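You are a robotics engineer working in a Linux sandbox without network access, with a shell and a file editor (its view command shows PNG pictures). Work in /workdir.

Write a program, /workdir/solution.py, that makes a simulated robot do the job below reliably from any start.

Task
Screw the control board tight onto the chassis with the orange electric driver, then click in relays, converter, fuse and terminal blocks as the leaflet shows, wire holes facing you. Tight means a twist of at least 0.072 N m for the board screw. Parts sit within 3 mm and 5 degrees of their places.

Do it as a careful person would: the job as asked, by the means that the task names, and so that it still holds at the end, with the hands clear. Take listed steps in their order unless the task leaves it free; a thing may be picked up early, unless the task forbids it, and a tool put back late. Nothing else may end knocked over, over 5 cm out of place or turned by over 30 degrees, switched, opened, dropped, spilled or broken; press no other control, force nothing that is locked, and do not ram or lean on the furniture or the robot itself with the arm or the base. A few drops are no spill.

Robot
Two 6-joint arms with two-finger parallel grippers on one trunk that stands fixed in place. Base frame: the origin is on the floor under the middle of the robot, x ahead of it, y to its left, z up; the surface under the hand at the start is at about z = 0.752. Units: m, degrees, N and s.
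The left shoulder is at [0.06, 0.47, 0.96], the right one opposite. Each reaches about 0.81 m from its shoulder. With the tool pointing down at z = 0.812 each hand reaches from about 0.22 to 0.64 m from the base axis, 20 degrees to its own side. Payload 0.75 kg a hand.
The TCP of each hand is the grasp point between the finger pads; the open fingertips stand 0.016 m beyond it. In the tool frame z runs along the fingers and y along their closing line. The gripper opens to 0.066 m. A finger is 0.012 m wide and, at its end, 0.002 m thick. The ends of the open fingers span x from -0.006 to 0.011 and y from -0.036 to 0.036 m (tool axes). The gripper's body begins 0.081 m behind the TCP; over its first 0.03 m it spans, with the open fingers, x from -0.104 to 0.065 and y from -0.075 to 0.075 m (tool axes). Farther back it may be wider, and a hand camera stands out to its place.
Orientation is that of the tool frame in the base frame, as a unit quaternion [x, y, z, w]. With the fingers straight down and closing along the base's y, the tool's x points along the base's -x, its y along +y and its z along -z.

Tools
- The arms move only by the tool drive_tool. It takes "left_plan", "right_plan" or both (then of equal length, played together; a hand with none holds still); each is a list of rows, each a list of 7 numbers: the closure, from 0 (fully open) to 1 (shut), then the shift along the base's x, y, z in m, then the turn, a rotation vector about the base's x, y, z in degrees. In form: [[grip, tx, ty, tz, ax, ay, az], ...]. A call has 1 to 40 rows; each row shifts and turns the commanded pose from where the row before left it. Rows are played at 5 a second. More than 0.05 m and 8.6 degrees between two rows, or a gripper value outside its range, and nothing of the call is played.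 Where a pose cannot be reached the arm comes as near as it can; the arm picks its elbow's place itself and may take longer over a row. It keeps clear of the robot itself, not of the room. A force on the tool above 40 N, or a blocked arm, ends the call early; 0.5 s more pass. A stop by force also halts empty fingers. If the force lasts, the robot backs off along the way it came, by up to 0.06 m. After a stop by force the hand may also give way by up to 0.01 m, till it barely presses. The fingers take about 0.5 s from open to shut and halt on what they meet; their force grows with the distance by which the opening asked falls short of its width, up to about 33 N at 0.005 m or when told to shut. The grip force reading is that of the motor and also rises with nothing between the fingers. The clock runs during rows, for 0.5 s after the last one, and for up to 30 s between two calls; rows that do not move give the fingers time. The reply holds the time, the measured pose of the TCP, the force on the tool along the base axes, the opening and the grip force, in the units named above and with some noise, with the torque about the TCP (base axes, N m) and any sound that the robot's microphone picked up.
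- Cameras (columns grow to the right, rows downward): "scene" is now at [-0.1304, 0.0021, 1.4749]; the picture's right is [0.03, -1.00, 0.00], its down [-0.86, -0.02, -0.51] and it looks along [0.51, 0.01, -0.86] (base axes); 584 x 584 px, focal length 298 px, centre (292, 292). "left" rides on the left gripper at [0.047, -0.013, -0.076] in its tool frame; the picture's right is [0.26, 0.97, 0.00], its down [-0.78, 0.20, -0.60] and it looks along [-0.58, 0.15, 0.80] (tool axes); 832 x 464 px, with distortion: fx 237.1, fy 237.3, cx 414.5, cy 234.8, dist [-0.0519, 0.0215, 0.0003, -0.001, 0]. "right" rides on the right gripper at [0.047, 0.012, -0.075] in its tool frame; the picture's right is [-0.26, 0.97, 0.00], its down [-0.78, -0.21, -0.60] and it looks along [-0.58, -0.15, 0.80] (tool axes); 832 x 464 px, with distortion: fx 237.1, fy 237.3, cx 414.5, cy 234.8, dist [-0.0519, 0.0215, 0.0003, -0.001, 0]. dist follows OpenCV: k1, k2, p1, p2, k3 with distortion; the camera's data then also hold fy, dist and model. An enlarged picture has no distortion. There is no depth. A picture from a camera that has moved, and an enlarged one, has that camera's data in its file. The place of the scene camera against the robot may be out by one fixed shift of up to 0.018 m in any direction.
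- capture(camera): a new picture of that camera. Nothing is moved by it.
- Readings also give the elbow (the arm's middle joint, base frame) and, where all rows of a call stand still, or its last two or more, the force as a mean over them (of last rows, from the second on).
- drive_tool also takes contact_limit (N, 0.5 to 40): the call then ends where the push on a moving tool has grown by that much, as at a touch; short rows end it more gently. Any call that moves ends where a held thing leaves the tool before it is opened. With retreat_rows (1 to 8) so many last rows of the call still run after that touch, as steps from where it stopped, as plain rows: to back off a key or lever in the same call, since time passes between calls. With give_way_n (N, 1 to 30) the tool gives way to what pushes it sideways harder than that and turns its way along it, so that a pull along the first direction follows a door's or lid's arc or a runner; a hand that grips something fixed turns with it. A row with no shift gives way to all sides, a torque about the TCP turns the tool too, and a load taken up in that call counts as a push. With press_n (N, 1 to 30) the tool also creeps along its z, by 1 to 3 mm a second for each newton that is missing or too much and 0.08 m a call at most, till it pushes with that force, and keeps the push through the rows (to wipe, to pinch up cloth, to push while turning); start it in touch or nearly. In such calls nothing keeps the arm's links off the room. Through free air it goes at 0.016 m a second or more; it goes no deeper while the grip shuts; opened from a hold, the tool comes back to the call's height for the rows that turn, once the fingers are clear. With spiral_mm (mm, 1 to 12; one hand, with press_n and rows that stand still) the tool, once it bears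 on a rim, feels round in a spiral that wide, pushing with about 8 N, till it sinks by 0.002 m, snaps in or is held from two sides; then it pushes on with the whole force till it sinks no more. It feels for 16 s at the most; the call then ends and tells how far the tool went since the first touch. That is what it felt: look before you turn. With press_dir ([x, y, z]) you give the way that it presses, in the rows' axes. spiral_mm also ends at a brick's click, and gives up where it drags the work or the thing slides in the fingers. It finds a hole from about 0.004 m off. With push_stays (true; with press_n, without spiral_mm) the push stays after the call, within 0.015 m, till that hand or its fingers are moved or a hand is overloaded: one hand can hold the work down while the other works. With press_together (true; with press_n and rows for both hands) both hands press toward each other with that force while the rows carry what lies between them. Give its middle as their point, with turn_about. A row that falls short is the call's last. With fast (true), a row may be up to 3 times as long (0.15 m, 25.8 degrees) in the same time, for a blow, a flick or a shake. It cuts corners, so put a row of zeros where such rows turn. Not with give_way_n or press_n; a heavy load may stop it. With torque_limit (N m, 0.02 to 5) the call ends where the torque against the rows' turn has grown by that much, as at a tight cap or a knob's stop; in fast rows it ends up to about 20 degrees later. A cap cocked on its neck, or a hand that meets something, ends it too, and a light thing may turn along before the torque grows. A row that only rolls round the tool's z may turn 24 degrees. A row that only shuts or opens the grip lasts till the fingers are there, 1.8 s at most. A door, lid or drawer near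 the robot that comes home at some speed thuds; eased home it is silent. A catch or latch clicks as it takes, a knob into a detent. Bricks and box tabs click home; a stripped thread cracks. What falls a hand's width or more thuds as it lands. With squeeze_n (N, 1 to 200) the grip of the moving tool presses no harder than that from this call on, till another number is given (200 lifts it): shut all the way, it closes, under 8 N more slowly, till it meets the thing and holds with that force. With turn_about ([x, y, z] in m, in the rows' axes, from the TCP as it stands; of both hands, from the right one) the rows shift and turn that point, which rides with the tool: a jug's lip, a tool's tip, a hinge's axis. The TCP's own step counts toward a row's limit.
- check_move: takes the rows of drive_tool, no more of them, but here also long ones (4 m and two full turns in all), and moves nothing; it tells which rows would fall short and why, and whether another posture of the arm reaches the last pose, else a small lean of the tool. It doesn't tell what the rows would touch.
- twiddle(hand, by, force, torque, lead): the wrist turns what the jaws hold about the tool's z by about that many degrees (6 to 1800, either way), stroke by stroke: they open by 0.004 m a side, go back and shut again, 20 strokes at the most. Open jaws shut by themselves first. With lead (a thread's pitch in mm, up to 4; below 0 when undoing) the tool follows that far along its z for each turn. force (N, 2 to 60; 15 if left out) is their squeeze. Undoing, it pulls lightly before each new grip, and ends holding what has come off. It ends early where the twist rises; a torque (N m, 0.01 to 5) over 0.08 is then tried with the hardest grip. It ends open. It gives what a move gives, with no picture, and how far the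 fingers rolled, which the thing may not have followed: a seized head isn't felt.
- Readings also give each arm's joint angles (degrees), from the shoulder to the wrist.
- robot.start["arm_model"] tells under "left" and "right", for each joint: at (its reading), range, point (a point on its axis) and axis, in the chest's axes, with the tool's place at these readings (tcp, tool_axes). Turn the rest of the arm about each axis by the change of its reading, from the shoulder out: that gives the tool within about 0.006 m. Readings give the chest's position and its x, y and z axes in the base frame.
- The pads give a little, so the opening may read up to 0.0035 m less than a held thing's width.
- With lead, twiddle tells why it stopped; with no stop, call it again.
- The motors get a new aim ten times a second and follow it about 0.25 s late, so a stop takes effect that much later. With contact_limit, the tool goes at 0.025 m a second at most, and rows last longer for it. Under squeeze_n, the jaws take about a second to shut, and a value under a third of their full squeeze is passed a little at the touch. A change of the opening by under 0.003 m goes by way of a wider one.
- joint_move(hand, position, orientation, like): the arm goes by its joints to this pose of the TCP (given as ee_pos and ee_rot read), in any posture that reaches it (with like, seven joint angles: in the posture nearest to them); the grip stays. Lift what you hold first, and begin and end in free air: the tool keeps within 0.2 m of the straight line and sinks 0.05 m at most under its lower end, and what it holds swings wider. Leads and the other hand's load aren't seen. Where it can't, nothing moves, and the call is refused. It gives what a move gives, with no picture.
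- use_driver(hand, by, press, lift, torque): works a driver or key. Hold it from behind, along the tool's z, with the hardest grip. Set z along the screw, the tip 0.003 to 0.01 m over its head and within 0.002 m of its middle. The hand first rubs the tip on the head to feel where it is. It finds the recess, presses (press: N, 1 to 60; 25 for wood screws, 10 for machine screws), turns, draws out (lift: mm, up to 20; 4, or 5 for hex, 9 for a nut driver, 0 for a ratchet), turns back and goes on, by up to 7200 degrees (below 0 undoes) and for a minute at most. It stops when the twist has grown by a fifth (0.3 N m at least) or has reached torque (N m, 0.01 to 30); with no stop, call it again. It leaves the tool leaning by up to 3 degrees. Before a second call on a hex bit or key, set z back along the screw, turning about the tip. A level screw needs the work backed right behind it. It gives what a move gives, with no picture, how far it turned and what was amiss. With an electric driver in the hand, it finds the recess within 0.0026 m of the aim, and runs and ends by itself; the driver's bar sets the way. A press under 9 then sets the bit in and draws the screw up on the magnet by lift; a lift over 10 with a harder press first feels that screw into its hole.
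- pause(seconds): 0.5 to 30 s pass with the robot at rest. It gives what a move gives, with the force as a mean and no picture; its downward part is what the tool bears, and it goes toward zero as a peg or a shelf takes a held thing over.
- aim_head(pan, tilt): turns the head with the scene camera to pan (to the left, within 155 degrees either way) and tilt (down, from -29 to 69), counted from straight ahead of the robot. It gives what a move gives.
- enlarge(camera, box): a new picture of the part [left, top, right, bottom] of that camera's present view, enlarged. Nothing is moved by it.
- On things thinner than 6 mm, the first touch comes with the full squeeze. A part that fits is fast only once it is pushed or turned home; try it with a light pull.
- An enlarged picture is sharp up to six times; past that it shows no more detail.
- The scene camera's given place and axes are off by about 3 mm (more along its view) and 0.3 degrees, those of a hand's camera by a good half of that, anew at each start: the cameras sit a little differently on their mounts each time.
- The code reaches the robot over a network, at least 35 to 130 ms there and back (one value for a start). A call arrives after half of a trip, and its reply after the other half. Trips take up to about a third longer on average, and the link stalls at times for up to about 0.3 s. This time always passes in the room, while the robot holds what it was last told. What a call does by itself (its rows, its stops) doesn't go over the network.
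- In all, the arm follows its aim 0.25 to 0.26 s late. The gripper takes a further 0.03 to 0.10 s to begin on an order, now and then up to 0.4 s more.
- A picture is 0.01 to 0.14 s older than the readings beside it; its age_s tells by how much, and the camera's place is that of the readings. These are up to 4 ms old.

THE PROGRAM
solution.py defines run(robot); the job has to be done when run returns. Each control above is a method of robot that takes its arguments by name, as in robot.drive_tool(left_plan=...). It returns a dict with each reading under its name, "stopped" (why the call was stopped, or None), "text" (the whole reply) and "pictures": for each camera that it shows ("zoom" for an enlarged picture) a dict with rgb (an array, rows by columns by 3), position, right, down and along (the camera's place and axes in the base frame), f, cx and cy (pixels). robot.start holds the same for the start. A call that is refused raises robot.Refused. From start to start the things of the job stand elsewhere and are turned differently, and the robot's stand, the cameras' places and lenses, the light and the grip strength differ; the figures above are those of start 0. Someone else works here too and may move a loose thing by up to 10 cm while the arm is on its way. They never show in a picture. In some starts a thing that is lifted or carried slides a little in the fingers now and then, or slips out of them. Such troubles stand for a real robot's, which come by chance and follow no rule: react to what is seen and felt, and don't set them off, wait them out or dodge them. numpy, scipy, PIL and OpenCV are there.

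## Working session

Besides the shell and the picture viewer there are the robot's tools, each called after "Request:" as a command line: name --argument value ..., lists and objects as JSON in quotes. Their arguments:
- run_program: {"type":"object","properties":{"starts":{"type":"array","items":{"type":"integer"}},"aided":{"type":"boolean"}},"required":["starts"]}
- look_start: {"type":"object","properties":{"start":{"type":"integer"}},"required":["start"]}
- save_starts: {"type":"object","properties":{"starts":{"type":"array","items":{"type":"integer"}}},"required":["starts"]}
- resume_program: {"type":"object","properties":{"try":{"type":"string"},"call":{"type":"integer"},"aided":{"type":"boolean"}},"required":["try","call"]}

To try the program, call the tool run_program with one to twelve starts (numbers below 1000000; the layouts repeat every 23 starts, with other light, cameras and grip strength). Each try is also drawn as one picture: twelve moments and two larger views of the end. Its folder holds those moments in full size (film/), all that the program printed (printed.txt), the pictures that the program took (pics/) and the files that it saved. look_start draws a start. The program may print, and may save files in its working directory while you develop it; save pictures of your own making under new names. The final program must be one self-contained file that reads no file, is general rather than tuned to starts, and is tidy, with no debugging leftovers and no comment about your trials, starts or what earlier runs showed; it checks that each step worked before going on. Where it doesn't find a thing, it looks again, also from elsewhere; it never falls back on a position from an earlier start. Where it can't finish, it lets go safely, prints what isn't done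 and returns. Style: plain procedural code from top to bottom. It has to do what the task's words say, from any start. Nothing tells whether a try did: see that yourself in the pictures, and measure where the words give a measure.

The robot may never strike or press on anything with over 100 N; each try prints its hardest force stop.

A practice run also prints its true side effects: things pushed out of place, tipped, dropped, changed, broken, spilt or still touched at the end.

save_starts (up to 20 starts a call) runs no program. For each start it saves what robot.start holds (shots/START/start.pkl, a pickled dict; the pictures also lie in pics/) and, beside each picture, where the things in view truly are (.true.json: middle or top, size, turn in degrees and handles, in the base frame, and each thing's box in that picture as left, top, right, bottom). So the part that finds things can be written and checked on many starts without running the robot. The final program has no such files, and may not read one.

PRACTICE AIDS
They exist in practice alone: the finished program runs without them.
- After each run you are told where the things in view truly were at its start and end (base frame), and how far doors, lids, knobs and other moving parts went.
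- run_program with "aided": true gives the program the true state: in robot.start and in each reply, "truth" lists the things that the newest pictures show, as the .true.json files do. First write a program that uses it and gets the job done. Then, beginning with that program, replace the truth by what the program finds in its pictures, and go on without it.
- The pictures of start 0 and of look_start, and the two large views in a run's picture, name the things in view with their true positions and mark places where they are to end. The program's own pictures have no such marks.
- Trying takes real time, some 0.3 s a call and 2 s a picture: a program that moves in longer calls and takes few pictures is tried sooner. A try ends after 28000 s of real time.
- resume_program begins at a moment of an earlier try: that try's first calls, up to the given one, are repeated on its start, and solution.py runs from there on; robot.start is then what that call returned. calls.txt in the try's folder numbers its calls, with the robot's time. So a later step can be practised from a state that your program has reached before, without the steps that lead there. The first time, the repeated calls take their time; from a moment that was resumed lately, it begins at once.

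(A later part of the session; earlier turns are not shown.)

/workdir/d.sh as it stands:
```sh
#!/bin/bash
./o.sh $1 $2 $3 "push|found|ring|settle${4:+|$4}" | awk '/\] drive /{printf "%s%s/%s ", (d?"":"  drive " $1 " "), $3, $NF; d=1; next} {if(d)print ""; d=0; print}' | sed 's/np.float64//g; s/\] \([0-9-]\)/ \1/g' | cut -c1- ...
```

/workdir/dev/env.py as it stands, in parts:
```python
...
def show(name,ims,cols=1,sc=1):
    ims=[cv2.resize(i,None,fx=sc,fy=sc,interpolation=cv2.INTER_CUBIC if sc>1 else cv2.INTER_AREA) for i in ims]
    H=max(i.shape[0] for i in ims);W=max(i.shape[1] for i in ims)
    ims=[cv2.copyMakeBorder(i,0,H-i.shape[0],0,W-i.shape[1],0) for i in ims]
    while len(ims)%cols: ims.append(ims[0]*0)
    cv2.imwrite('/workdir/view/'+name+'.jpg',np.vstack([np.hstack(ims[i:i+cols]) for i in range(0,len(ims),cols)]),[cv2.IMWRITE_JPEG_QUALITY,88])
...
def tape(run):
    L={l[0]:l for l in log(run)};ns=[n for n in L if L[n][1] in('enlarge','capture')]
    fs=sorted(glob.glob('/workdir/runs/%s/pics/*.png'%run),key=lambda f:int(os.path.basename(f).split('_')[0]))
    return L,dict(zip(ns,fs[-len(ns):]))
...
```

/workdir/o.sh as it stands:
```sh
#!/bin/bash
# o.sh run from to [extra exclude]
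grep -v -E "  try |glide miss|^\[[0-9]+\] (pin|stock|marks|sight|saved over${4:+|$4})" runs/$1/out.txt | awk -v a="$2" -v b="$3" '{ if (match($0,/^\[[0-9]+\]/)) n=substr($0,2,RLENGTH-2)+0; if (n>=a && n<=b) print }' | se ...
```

Request:
run_program --starts '[70,71,74,63]' --aided true

```text
start 70: the program ran to its end; ended at 1074 s after 794 calls; force stops 0; side effects: none; picture: runs/028_start70/film.png
truly, at the start (base frame, m): control board middle [0.448, 0.295, 0.775], turned -102.0 degrees; board screw middle [0.377, -0.092, 0.75], turned 133.0 degrees; board screw middle [0.458, -0.408, 0.75], turned 139.0 degrees; board screw middle [0.368, 0.063, 0.75], turned 137.0 degrees; board screw middle [0.44, -0.443, 0.75], turned 134.0 degrees; blue relay middle [0.688, 0.117, 0.757], turned 98.0 degrees; yellow relay middle [0.398, 0.012, 0.757], turned -17.0 degrees; yellow relay middle [0.75, 0.306, 0.757], turned -28.0 degrees; blue relay middle [0.614, 0.486, 0.757], turned 141.0 degrees; white converter middle [0.626, 0.346, 0.753], turned 25.0 degrees; red fuse carrier middle [0.535, 0.497, 0.753], turned 112.0 degrees; grey terminal block middle [0.45, -0.237, 0.751], turned -22.0 degrees; green terminal block middle [0.507, -0.213, 0.755], turned -118.0 degrees; orange terminal block middle [0.366, -0.14, 0.751], turned 171.0 degrees; control chassis middle [0.53, 0.0, 0.765], turned -90.0 degrees; terminal tray middle [0.516, -0.271, 0.744], turned -90.0 degrees
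truly, at the end (base frame, m): control board middle [0.53, -0.001, 0.785], turned -90.0 degrees; board screw middle [0.592, 0.1, 0.766], turned 11.0 degrees; board screw middle [0.593, -0.1, 0.766], turned 24.0 degrees; board screw middle [0.466, 0.1, 0.766], turned 82.0 degrees; board screw middle [0.467, -0.1, 0.766], turned 63.0 degrees; blue relay middle [0.578, -0.056, 0.792], turned 90.0 degrees; yellow relay middle [0.578, 0.018, 0.792], turned 89.0 degrees; yellow relay middle [0.578, -0.019, 0.792], turned -91.0 degrees; blue relay middle [0.578, 0.056, 0.792], turned 90.0 degrees; white converter middle [0.528, 0.057, 0.784], turned 90.0 degrees; red fuse carrier middle [0.528, -0.056, 0.787], turned -90.0 degrees; grey terminal block middle [0.473, -0.007, 0.786], turned -90.0 degrees; green terminal block middle [0.473, 0.047, 0.786], turned -90.0 degrees; orange terminal block middle [0.473, -0.053, 0.786], turned -89.0 degrees
truly, parts that move: way bar (green end pushed in: it drives in; red: o slides from -5 (shut) to 5 (open) mm: 5 at the start, 5 to 5 on the way, 5 at the end; electric cross screwdriver shaft turns from 0 (shut) to 360 (open) degrees: -13807.7 at the start, -13807.7 to -13807.7 on the way, -13807.7 at the end
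done 23 of 23
While trying to click in the orange terminal block at (-57, -52.2): the orange terminal block has left the right hand
While trying to click in the orange terminal block at (-57, -52.2): the left arm was stopped on its way

start 71: the program ran to its end; ended at 1151 s after 792 calls; force stops 0; side effects: none; picture: runs/028_start71/film.png
truly, at the start (base frame, m): control board middle [0.351, 0.364, 0.775], turned -96.0 degrees; board screw middle [0.389, -0.276, 0.747], turned 98.0 degrees; board screw middle [0.262, -0.013, 0.75], turned 18.0 degrees; board screw middle [0.574, -0.071, 0.75], turned -171.0 degrees; blue relay middle [0.57, 0.473, 0.761], turned 161.0 degrees; yellow relay middle [0.51, 0.415, 0.761], turned 158.0 degrees; yellow relay middle [0.566, 0.252, 0.757], turned 103.0 degrees; blue relay middle [0.597, -0.001, 0.757], turned -41.0 degrees; white converter middle [0.425, 0.638, 0.749], turned -74.0 degrees; red fuse carrier middle [0.605, 0.174, 0.753], turned 163.0 degrees; grey terminal block middle [0.302, -0.048, 0.751], turned 101.0 degrees; green terminal block middle [0.296, -0.378, 0.751], turned 133.0 degrees; orange terminal block middle [0.359, -0.106, 0.751], turned -35.0 degrees; control chassis middle [0.43, 0.1, 0.765], turned -90.0 degrees; electric cross screwdriver middle [0.574, -0.188, 0.899], turned -90.0 degrees; way bar (green end pushed in: it drives in; red: o middle [0.569, -0.188, 0.848], slid to 0.005 (shut -0.005, open 0.005)
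truly, at the end (base frame, m): control board middle [0.43, 0.1, 0.785], turned -90.0 degrees; board screw middle [0.367, 0.2, 0.766], turned 137.0 degrees; blue relay middle [0.478, 0.156, 0.792], turned 89.0 degrees; yellow relay middle [0.478, 0.119, 0.792], turned 90.0 degrees; yellow relay middle [0.478, 0.081, 0.792], turned 89.0 degrees; blue relay middle [0.478, 0.044, 0.792], turned -89.0 degrees; white converter middle [0.428, 0.158, 0.784], turned -90.0 degrees; red fuse carrier middle [0.428, 0.045, 0.787], turned 90.0 degrees; grey terminal block middle [0.373, 0.094, 0.786], turned -90.0 degrees; green terminal block middle [0.373, 0.148, 0.786], turned -90.0 degrees; orange terminal block middle [0.373, 0.048, 0.786], turned -90.0 degrees; board rest middle [0.351, 0.364, 0.75], turned -96.0 degrees
truly, parts that move: way bar (green end pushed in: it drives in; red: o slides from -5 (shut) to 5 (open) mm: 5 at the start, -5 to 5 on the way, -5 at the end; electric cross screwdriver shaft turns from 0 (shut) to 360 (open) degrees: -0 at the start, -9558.3 to -0 on the way, -6887 at the end
done 23 of 23
While trying to tighten the screw at (63, 100): the driver has left the left hand

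start 74: the program ran to its end; ended at 922 s after 707 calls; force stops 0; side effects: none; picture: runs/028_start74/film.png
truly, at the start (base frame, m): control board middle [0.36, 0.333, 0.775], turned -87.0 degrees; board screw middle [0.367, -0.456, 0.75], turned 124.0 degrees; board screw middle [0.6, -0.132, 0.75], turned -168.0 degrees; board screw middle [0.396, -0.454, 0.75], turned -92.0 degrees; blue relay middle [0.572, 0.202, 0.761], turned 165.0 degrees; yellow relay middle [0.46, 0.496, 0.757], turned 134.0 degrees; yellow relay middle [0.582, 0.496, 0.757], turned 13.0 degrees; blue relay middle [0.723, 0.404, 0.757], turned 91.0 degrees; white converter middle [0.568, 0.346, 0.753], turned -18.0 degrees; red fuse carrier middle [0.648, 0.059, 0.753], turned 172.0 degrees; grey terminal block middle [0.356, -0.171, 0.751], turned -51.0 degrees; green terminal block middle [0.344, -0.082, 0.751], turned -25.0 degrees; orange terminal block middle [0.563, -0.39, 0.751], turned 140.0 degrees; control chassis middle [0.48, 0.0, 0.765], turned -90.0 degrees; electric cross screwdriver middle [0.624, -0.287, 0.899], turned -90.0 degrees; terminal tray middle [0.474, -0.294, 0.744], turned -87.0 degrees
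truly, at the end (base frame, m): control board middle [0.48, 0.0, 0.785], turned -90.0 degrees; blue relay middle [0.528, -0.056, 0.792], turned 90.0 degrees; yellow relay middle [0.528, 0.019, 0.792], turned -90.0 degrees; yellow relay middle [0.528, -0.019, 0.792], turned -90.0 degrees; blue relay middle [0.528, 0.056, 0.792], turned 90.0 degrees; white converter middle [0.478, 0.058, 0.784], turned -90.0 degrees; red fuse carrier middle [0.478, -0.055, 0.788], turned 90.0 degrees; grey terminal block middle [0.423, -0.006, 0.786], turned -90.0 degrees; green terminal block middle [0.423, 0.048, 0.786], turned -90.0 degrees; orange terminal block middle [0.423, -0.052, 0.786], turned -91.0 degrees
truly, parts that move: way bar (green end pushed in: it drives in; red: o slides from -5 (shut) to 5 (open) mm: 5 at the start, 5 to 5 on the way, 5 at the end; electric cross screwdriver shaft turns from 0 (shut) to 360 (open) degrees: -0 at the start, -12657.7 to -0 on the way, -12657.7 at the end
done 23 of 23

start 63: the program ran to its end; ended at 1164 s after 857 calls; force stops 4, the hardest at 52 N; side effects: none; picture: runs/028_start63/film.png
truly, at the start (base frame, m): control board middle [0.401, 0.355, 0.775], turned -75.0 degrees; board screw middle [0.356, -0.368, 0.75], turned -115.0 degrees; board screw middle [0.541, -0.235, 0.75], turned 124.0 degrees; blue relay middle [0.631, 0.078, 0.757], turned 20.0 degrees; yellow relay middle [0.602, 0.299, 0.761], turned 173.0 degrees; yellow relay middle [0.459, 0.557, 0.757], turned -83.0 degrees; blue relay middle [0.612, 0.55, 0.757], turned 130.0 degrees; white converter middle [0.58, 0.386, 0.753], turned 98.0 degrees; red fuse carrier middle [0.637, 0.18, 0.753], turned -104.0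 degrees; grey terminal block middle [0.633, 0.031, 0.751], turned 113.0 degrees; green terminal block middle [0.548, -0.329, 0.751], turned -142.0 degrees; orange terminal block middle [0.315, -0.309, 0.751], turned 104.0 degrees; control chassis middle [0.48, 0.05, 0.765], turned -90.0 degrees; electric cross screwdriver middle [0.624, -0.238, 0.899], turned -90.0 degrees; terminal tray middle [0.456, -0.279, 0.744], turned -93.0 degrees; way bar (green end pushed in: it drives in; red: o middle [0.619, -0.238, 0.848], slid to 0.005 (shut -0.005, open 0.005)
truly, at the end (base frame, m): control board middle [0.48, 0.049, 0.785], turned -90.0 degrees; board screw middle [0.417, -0.05, 0.766], turned 27.0 degrees; blue relay middle [0.528, -0.006, 0.792], turned 89.0 degrees; yellow relay middle [0.528, 0.068, 0.792], turned 90.0 degrees; yellow relay middle [0.528, 0.03, 0.792], turned -90.0 degrees; blue relay middle [0.528, 0.105, 0.792], turned 90.0 degrees; white converter middle [0.478, 0.107, 0.784], turned 89.0 degrees; red fuse carrier middle [0.478, -0.006, 0.787], turned -90.0 degrees; grey terminal block middle [0.423, 0.043, 0.786], turned -90.0 degrees; green terminal block middle [0.423, 0.097, 0.786], turned -90.0 degrees; orange terminal block middle [0.423, -0.003, 0.786], turned -90.0 degrees
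truly, parts that move: way bar (green end pushed in: it drives in; red: o slides from -5 (shut) to 5 (open) mm: 5 at the start, 5 to 5 on the way, 5 at the end; electric cross screwdriver shaft turns from 0 (shut) to 360 (open) degrees: -0 at the start, -15172.8 to -0 on the way, -15172.8 at the end
done 23 of 23
While trying to set a screw at (63, 100): the screw isn't where it was seen
While trying to set a screw at (63, 100): the screw isn't where it was seen
While trying to set a screw at (-63, -100): the fingers didn't close on the screw as they should
While trying to set a screw at (-63, -100): the screw isn't where it was seen
While trying to set a screw at (-63, -100): the screw isn't where it was seen
```

```bash
cd /workdir; grep -n "STEP 1[2-4]" runs/028_start71/out.txt; ./d.sh 028_start71 315 470 "try|saved" | cut -c1-260 | head -90
```

```text
479:[310] STEP 12 tighten the screw at (63, 100)
600:[406] STEP 13 put the driver back
638:[440] STEP 14 click in the blue relay at (48.3, 56.3)
[318] offered 65 1 [0.96 -0.85 -0.44 0.19 -0.14 -0.38]
[322] opening 41.6 42 [0.22 0.16 0.57 -0.08 -0.11 -0.12]
 # 325 drive_tool {'oor': ["right hand out of reach, approached as far as the arm can: row 11 (row 11: the arm can't take that pose from this posture; short by 0.015 m and 3.0 degrees)"]}
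[325] out of step right [12.69 -10.62 126.96 -42.2 0.01 30.3 ] [-35.08 -28.65 110.35 0.59 86.63 -0.41]
[328] load 202 0.882 [-0.45 -0.15 -3.06 0.85 0.04 0.95] tip [-0.38 0.01 -3.13]
 # 329 drive_tool {'stopped': 'stopped in row 12 (left hand): the held thing left the tool; the commanded pose is now the measured one', 'heard': 'click', 'stopped in row 12 (left hand)': 'the held th
[329] out of step left [-50.95 8.1 103.71 -14.89 38.85 18.6 ] [-42.27 14.07 103.96 50.99 38.38 -79.29]
While trying to tighten the screw at (63, 100): the driver has left the left hand
[345] driver plan right 8.08 [0. 0. 0.2 85 [100.0]
[349] close driver 107 107 1.21 [-7.2 2.56 7.47 1.25 -1.09 0.72]
[351] near 204 0.995 0.99 [0.05 0.36 0.82 -0.08 0.72 -0.03]
[356] opening 41.6 42 [0.52 1.04 0.65 -0.22 0.24 0.22]
[357] hand over 1.8 [0.28 0. 0.81 -15 [0. 0. 0.14] [-0. -0.71 -0.71]
[360] load 185 0.819 [0.26 -0.13 -0.22 0.05 0.54 0.85] tip [0.39 2.74 -2.07]
[364] offered 99 0.825 [0.07 -0.74 0.29 0.08 0.11 0.45]
[366] opening 41.6 42 [-1.06 -1.67 -0.42 0.41 -0.24 -0.49]
[371] load 217 0.792 [0.71 -0.17 0.18 -0.15 0.24 -0.12] tip [1.11 -0.12 -0.21]
[378] load 273 0.693 [-0.11 0.16 0.31 0.56 0.04 0.42] tip [-0.04 -0.07 0.24]
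[383] load 284 0.74 [0.06 -0.08 -0.21 0.27 0.01 0.32] tip [0.07 -0. -0.22]
[385] tip 124 0.705 [0.24 0.59 0.41]
  drive [389 6.05/0.02 5.29/0.02 4.25/-0.28 4.16/-0.51 4.25/-0.02 3.33/-0.1 3.5/-0.06 2.31/-0.18 2.07/-0.07 2.25/-0.09 1.81/-0.02 1.58/0.04 1.62/0.14 1.16/-0.03 0.0769/-0.29 0.604/-0.03 -0.131/-0.46] 
The screw at (63, 100) is tight: it twists back with 0.14 N m.
[406] STEP 13 put the driver back
[406] hand over 1.5 [0.28 0. 0.81 0 [0. 0. 0.2] [0. 0.71 -0.71]
[410] load 147 0.572 [-1.38 -0.32 -6.26 0.58 -2.06 1.02] tip [-4.89 0.35 -2.89]
[415] offered 29 0.345 [-2.87 0.83 0.7 -0.06 -0.18 -0.43]
[418] opening 43.4 42 [-0.3 -0.65 -1.05 0.28 0.16 0.12]
[423] load 165 0.632 [-1.4 0.92 1.61 1.62 0.69 1.56] tip [0.23 0.86 -0.06]
[427] load 165 0.567 [-0.66 -0.26 0.36 1.48 0.32 1.04] tip [0.08 -1.25 -0.4 ]
[431] load 197 0.679 [0.19 -0.38 0.18 0.83 -0.04 0.94] tip [0.09 -0.09 0.28]
[433] dab 0 [0. 0.] [0.94 0.25 -3.55]
[434] deeper [1.23 0.46 -5.72]
[440] seated driver 235 0.763 [1.15 0.19 -1.31 0.4 0.13 -2.22]
[440] STEP 14 click in the blue relay at (48.3, 56.3)
[440] plan blue relay [0.57 0.48 0.76] left cost 0.0147 pitch 0.098 width 0.028 skew 0 stop None
[444] close blue relay 62 62 1.94 [0.41 0.69 0.02 -0.22 -0.66 0.19]
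[446] near 140 1 1 [-0. -0.02 -0.05 0.02 -0.08 0.1 ]
[451] opening 27 28 [2.44 -1.08 2.56 0.07 0.23 -0.14]
[460] load 97 0.942 [-0.61 0.28 -1.4 0.2 0.35 -0.1 ] tip [-0.45 0.18 -1.42]
 # 465 drive_tool {'heard': 'snap'}
[465] stir 0 0 [0.57 0.94 -6.76]
```

View /workdir/runs/028_start71/film.png

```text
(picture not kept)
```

```bash
cd /workdir && cat dev/tr.py; python3 dev/tr.py 028_start71 'electric cross screwdriver' 326 360 | head -20; python3 dev/tr.py 028_start71 'way bar' 326 360 | head; python3 - <<'E'
exec(open('dev/env.py').read())
L,P=tape('028_start71')
print(L[329][3]['text'][:1500])
ims=[cv2.imread(sorted(glob.glob('runs/028_start71/survey_03*.jpg'))[0])[350:1050,700:1600]]+[cv2.imread(P[n]) for n in (348,349,351)]
show('a',ims,2,0.9)
E
```

```text
exec(open('/workdir/dev/env.py').read())
L=tape(sys.argv[1])[0];seen={}
for n in L:
    if L[n][1] in('enlarge','capture'):
        for t in L[n][3].get('truth') or []:
            if sys.argv[2] in t['name'] and 'centre' in t and int(sys.argv[3])<=n<=int(sys.argv[4]):
                k=(tuple(t['centre']),t['tilt'])
                if not any(norm(np.subtract(k[0],o[0]))<.0015 and abs(k[1]-o[1])<2 for o in seen): seen[k]=n;print(n,*k,end='; ')
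print()
327 (0.282, -0.003, 0.964) 1; t: 442.0
left_ee_pos: [0.3371, 0.0773, 0.9669]
left_ee_rot: [0.484, 0.832, -0.17, 0.212]
left_contact_force: [1.0, -0.4, -0.8]
left_ft_torque: [0.06, 0.04, -0.02]
left_opening: 0.0
left_finger_force: 17.1
left_joint angles: [51.0, 8.2, 0.0, 103.7, 14.9, 38.8, -18.6]
left_elbow: [0.1241, 0.391, 1.249]
right_ee_pos: [0.501, -0.3713, 1.0461]
right_ee_rot: [-0.178, 0.829, 0.004, 0.529]
right_contact_force: [0.4, -0.1, 0.6]
right_ft_torque: [-0.03, 0.0, 0.02]
right_opening: 0.066
right_finger_force: 0.2
right_joint angles: [12.7, -10.7, 0.0, 126.7, -41.9, 0.1, 30.2]
right_elbow: [0.063, -0.4692, 1.266]
left joints allow a turn about the tool's z of: [150.0, -190.0]
chest position: [-0.0001, 0.0001, 0.96]
chest axes: [[1.0, 0.0, 0.0], [0.0, 1.0, 0.0], [0.0, 0.0, 1.0]]
head pan, tilt: [0.1, 50.0]
heard: click
stopped in row 12 (left hand): the held thing left the tool; the commanded pose is now the measured oneTraceback (most recent call last):
  File "/workdir/dev/tr.py", line 7, in <module>
    k=(tuple(t['centre']),t['tilt'])
                          ~^^^^^^^^
KeyError: 'tilt'
Traceback (most recent call last):
  File "/workdir/dev/tr.py", line 7, in <module>
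    k=(tuple(t['centre']),t['tilt'])
                          ~^^^^^^^^
KeyError: 'tilt'
```

View /workdir/view/a.jpg

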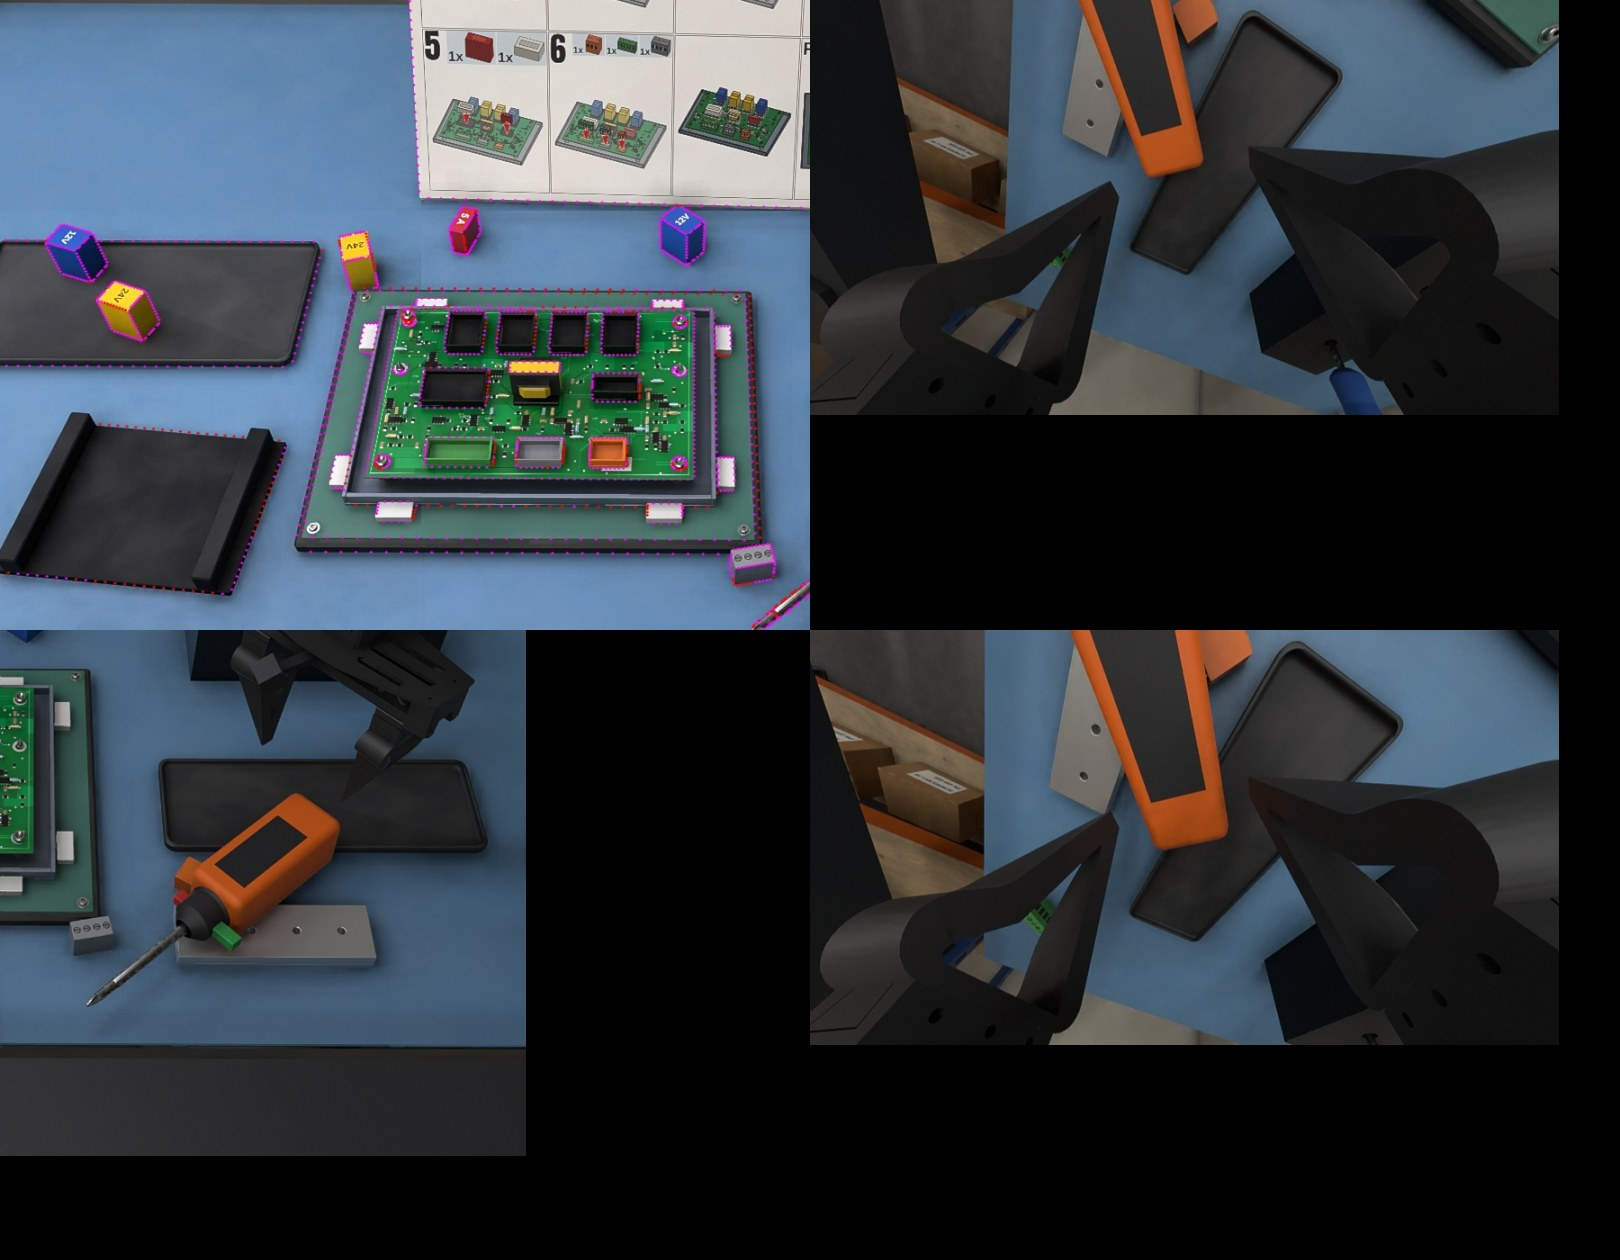

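```bash
cd /workdir && ls && wc -l src/* dev/*.py && cat final.sh build.sh
```

```text
build.sh
d.sh
dev
final.sh
o.sh
pics
rp.py
runs
shots
sk.py
solution.py
src
start0
view
    82 src/a_geo.py
   134 src/b_arm.py
   267 src/c_vis.py
   158 src/d_models.py
   208 src/e_look.py
   308 src/f_move.py
   347 src/g_find.py
   219 src/h_plan.py
   327 src/i_hand.py
   335 src/j_steps.py
   142 src/z_run.py
    24 dev/all.py
    31 dev/ba.py
    31 dev/ba2.py
    83 dev/base.py
    21 dev/blk.py
    27 dev/e1.py
    23 dev/e10.py
    18 dev/e11.py
    34 dev/e12.py
    48 dev/e13.py
    23 dev/e14.py
    16 dev/e15.py
    18 dev/e16.py
    20 dev/e17.py
    21 dev/e2.py
    34 dev/e3.py
    39 dev/e4.py
    20 dev/e5.py
    17 dev/e6.py
    51 dev/e7.py
    23 dev/e8.py
    26 dev/e9.py
    85 dev/env.py
    24 dev/errm.py
    43 dev/fing.py
    22 dev/full.py
    68 dev/hooks.py
    25 dev/hooks0.py
    36 dev/kin.py
    19 dev/mdrv.py
    87 dev/mock.py
    23 dev/models0.py
    13 dev/mont.py
     9 dev/plot.py
    15 dev/rec.py
    17 dev/scset.py
    13 dev/sub.py
    22 dev/t1.py
    23 dev/t2.py
    35 dev/tfind.py
     9 dev/tload.py
     9 dev/tr.py
    22 dev/tscrew.py
    25 dev/tsurvey.py
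    37 dev/util.py
    24 dev/why.py
    47 dev/x.py
  3927 total
#!/bin/bash
cd /workdir && cat src/[a-z]_*.py | grep -v '# DEV$' > solution.py && python3 -c "exec(open('solution.py').read())" && wc -l solution.py && awk 'length>120{print FILENAME": "FNR": "length}' solution.py
#!/bin/bash
# build.sh <dev script>: development build
cd /workdir && cat src/[a-z]_*.py dev/hooks.py "$@" > solution.py && python3 -c "import ast;ast.parse(open('solution.py').read())" && python3 -c "exec(open('solution.py').read())"
```

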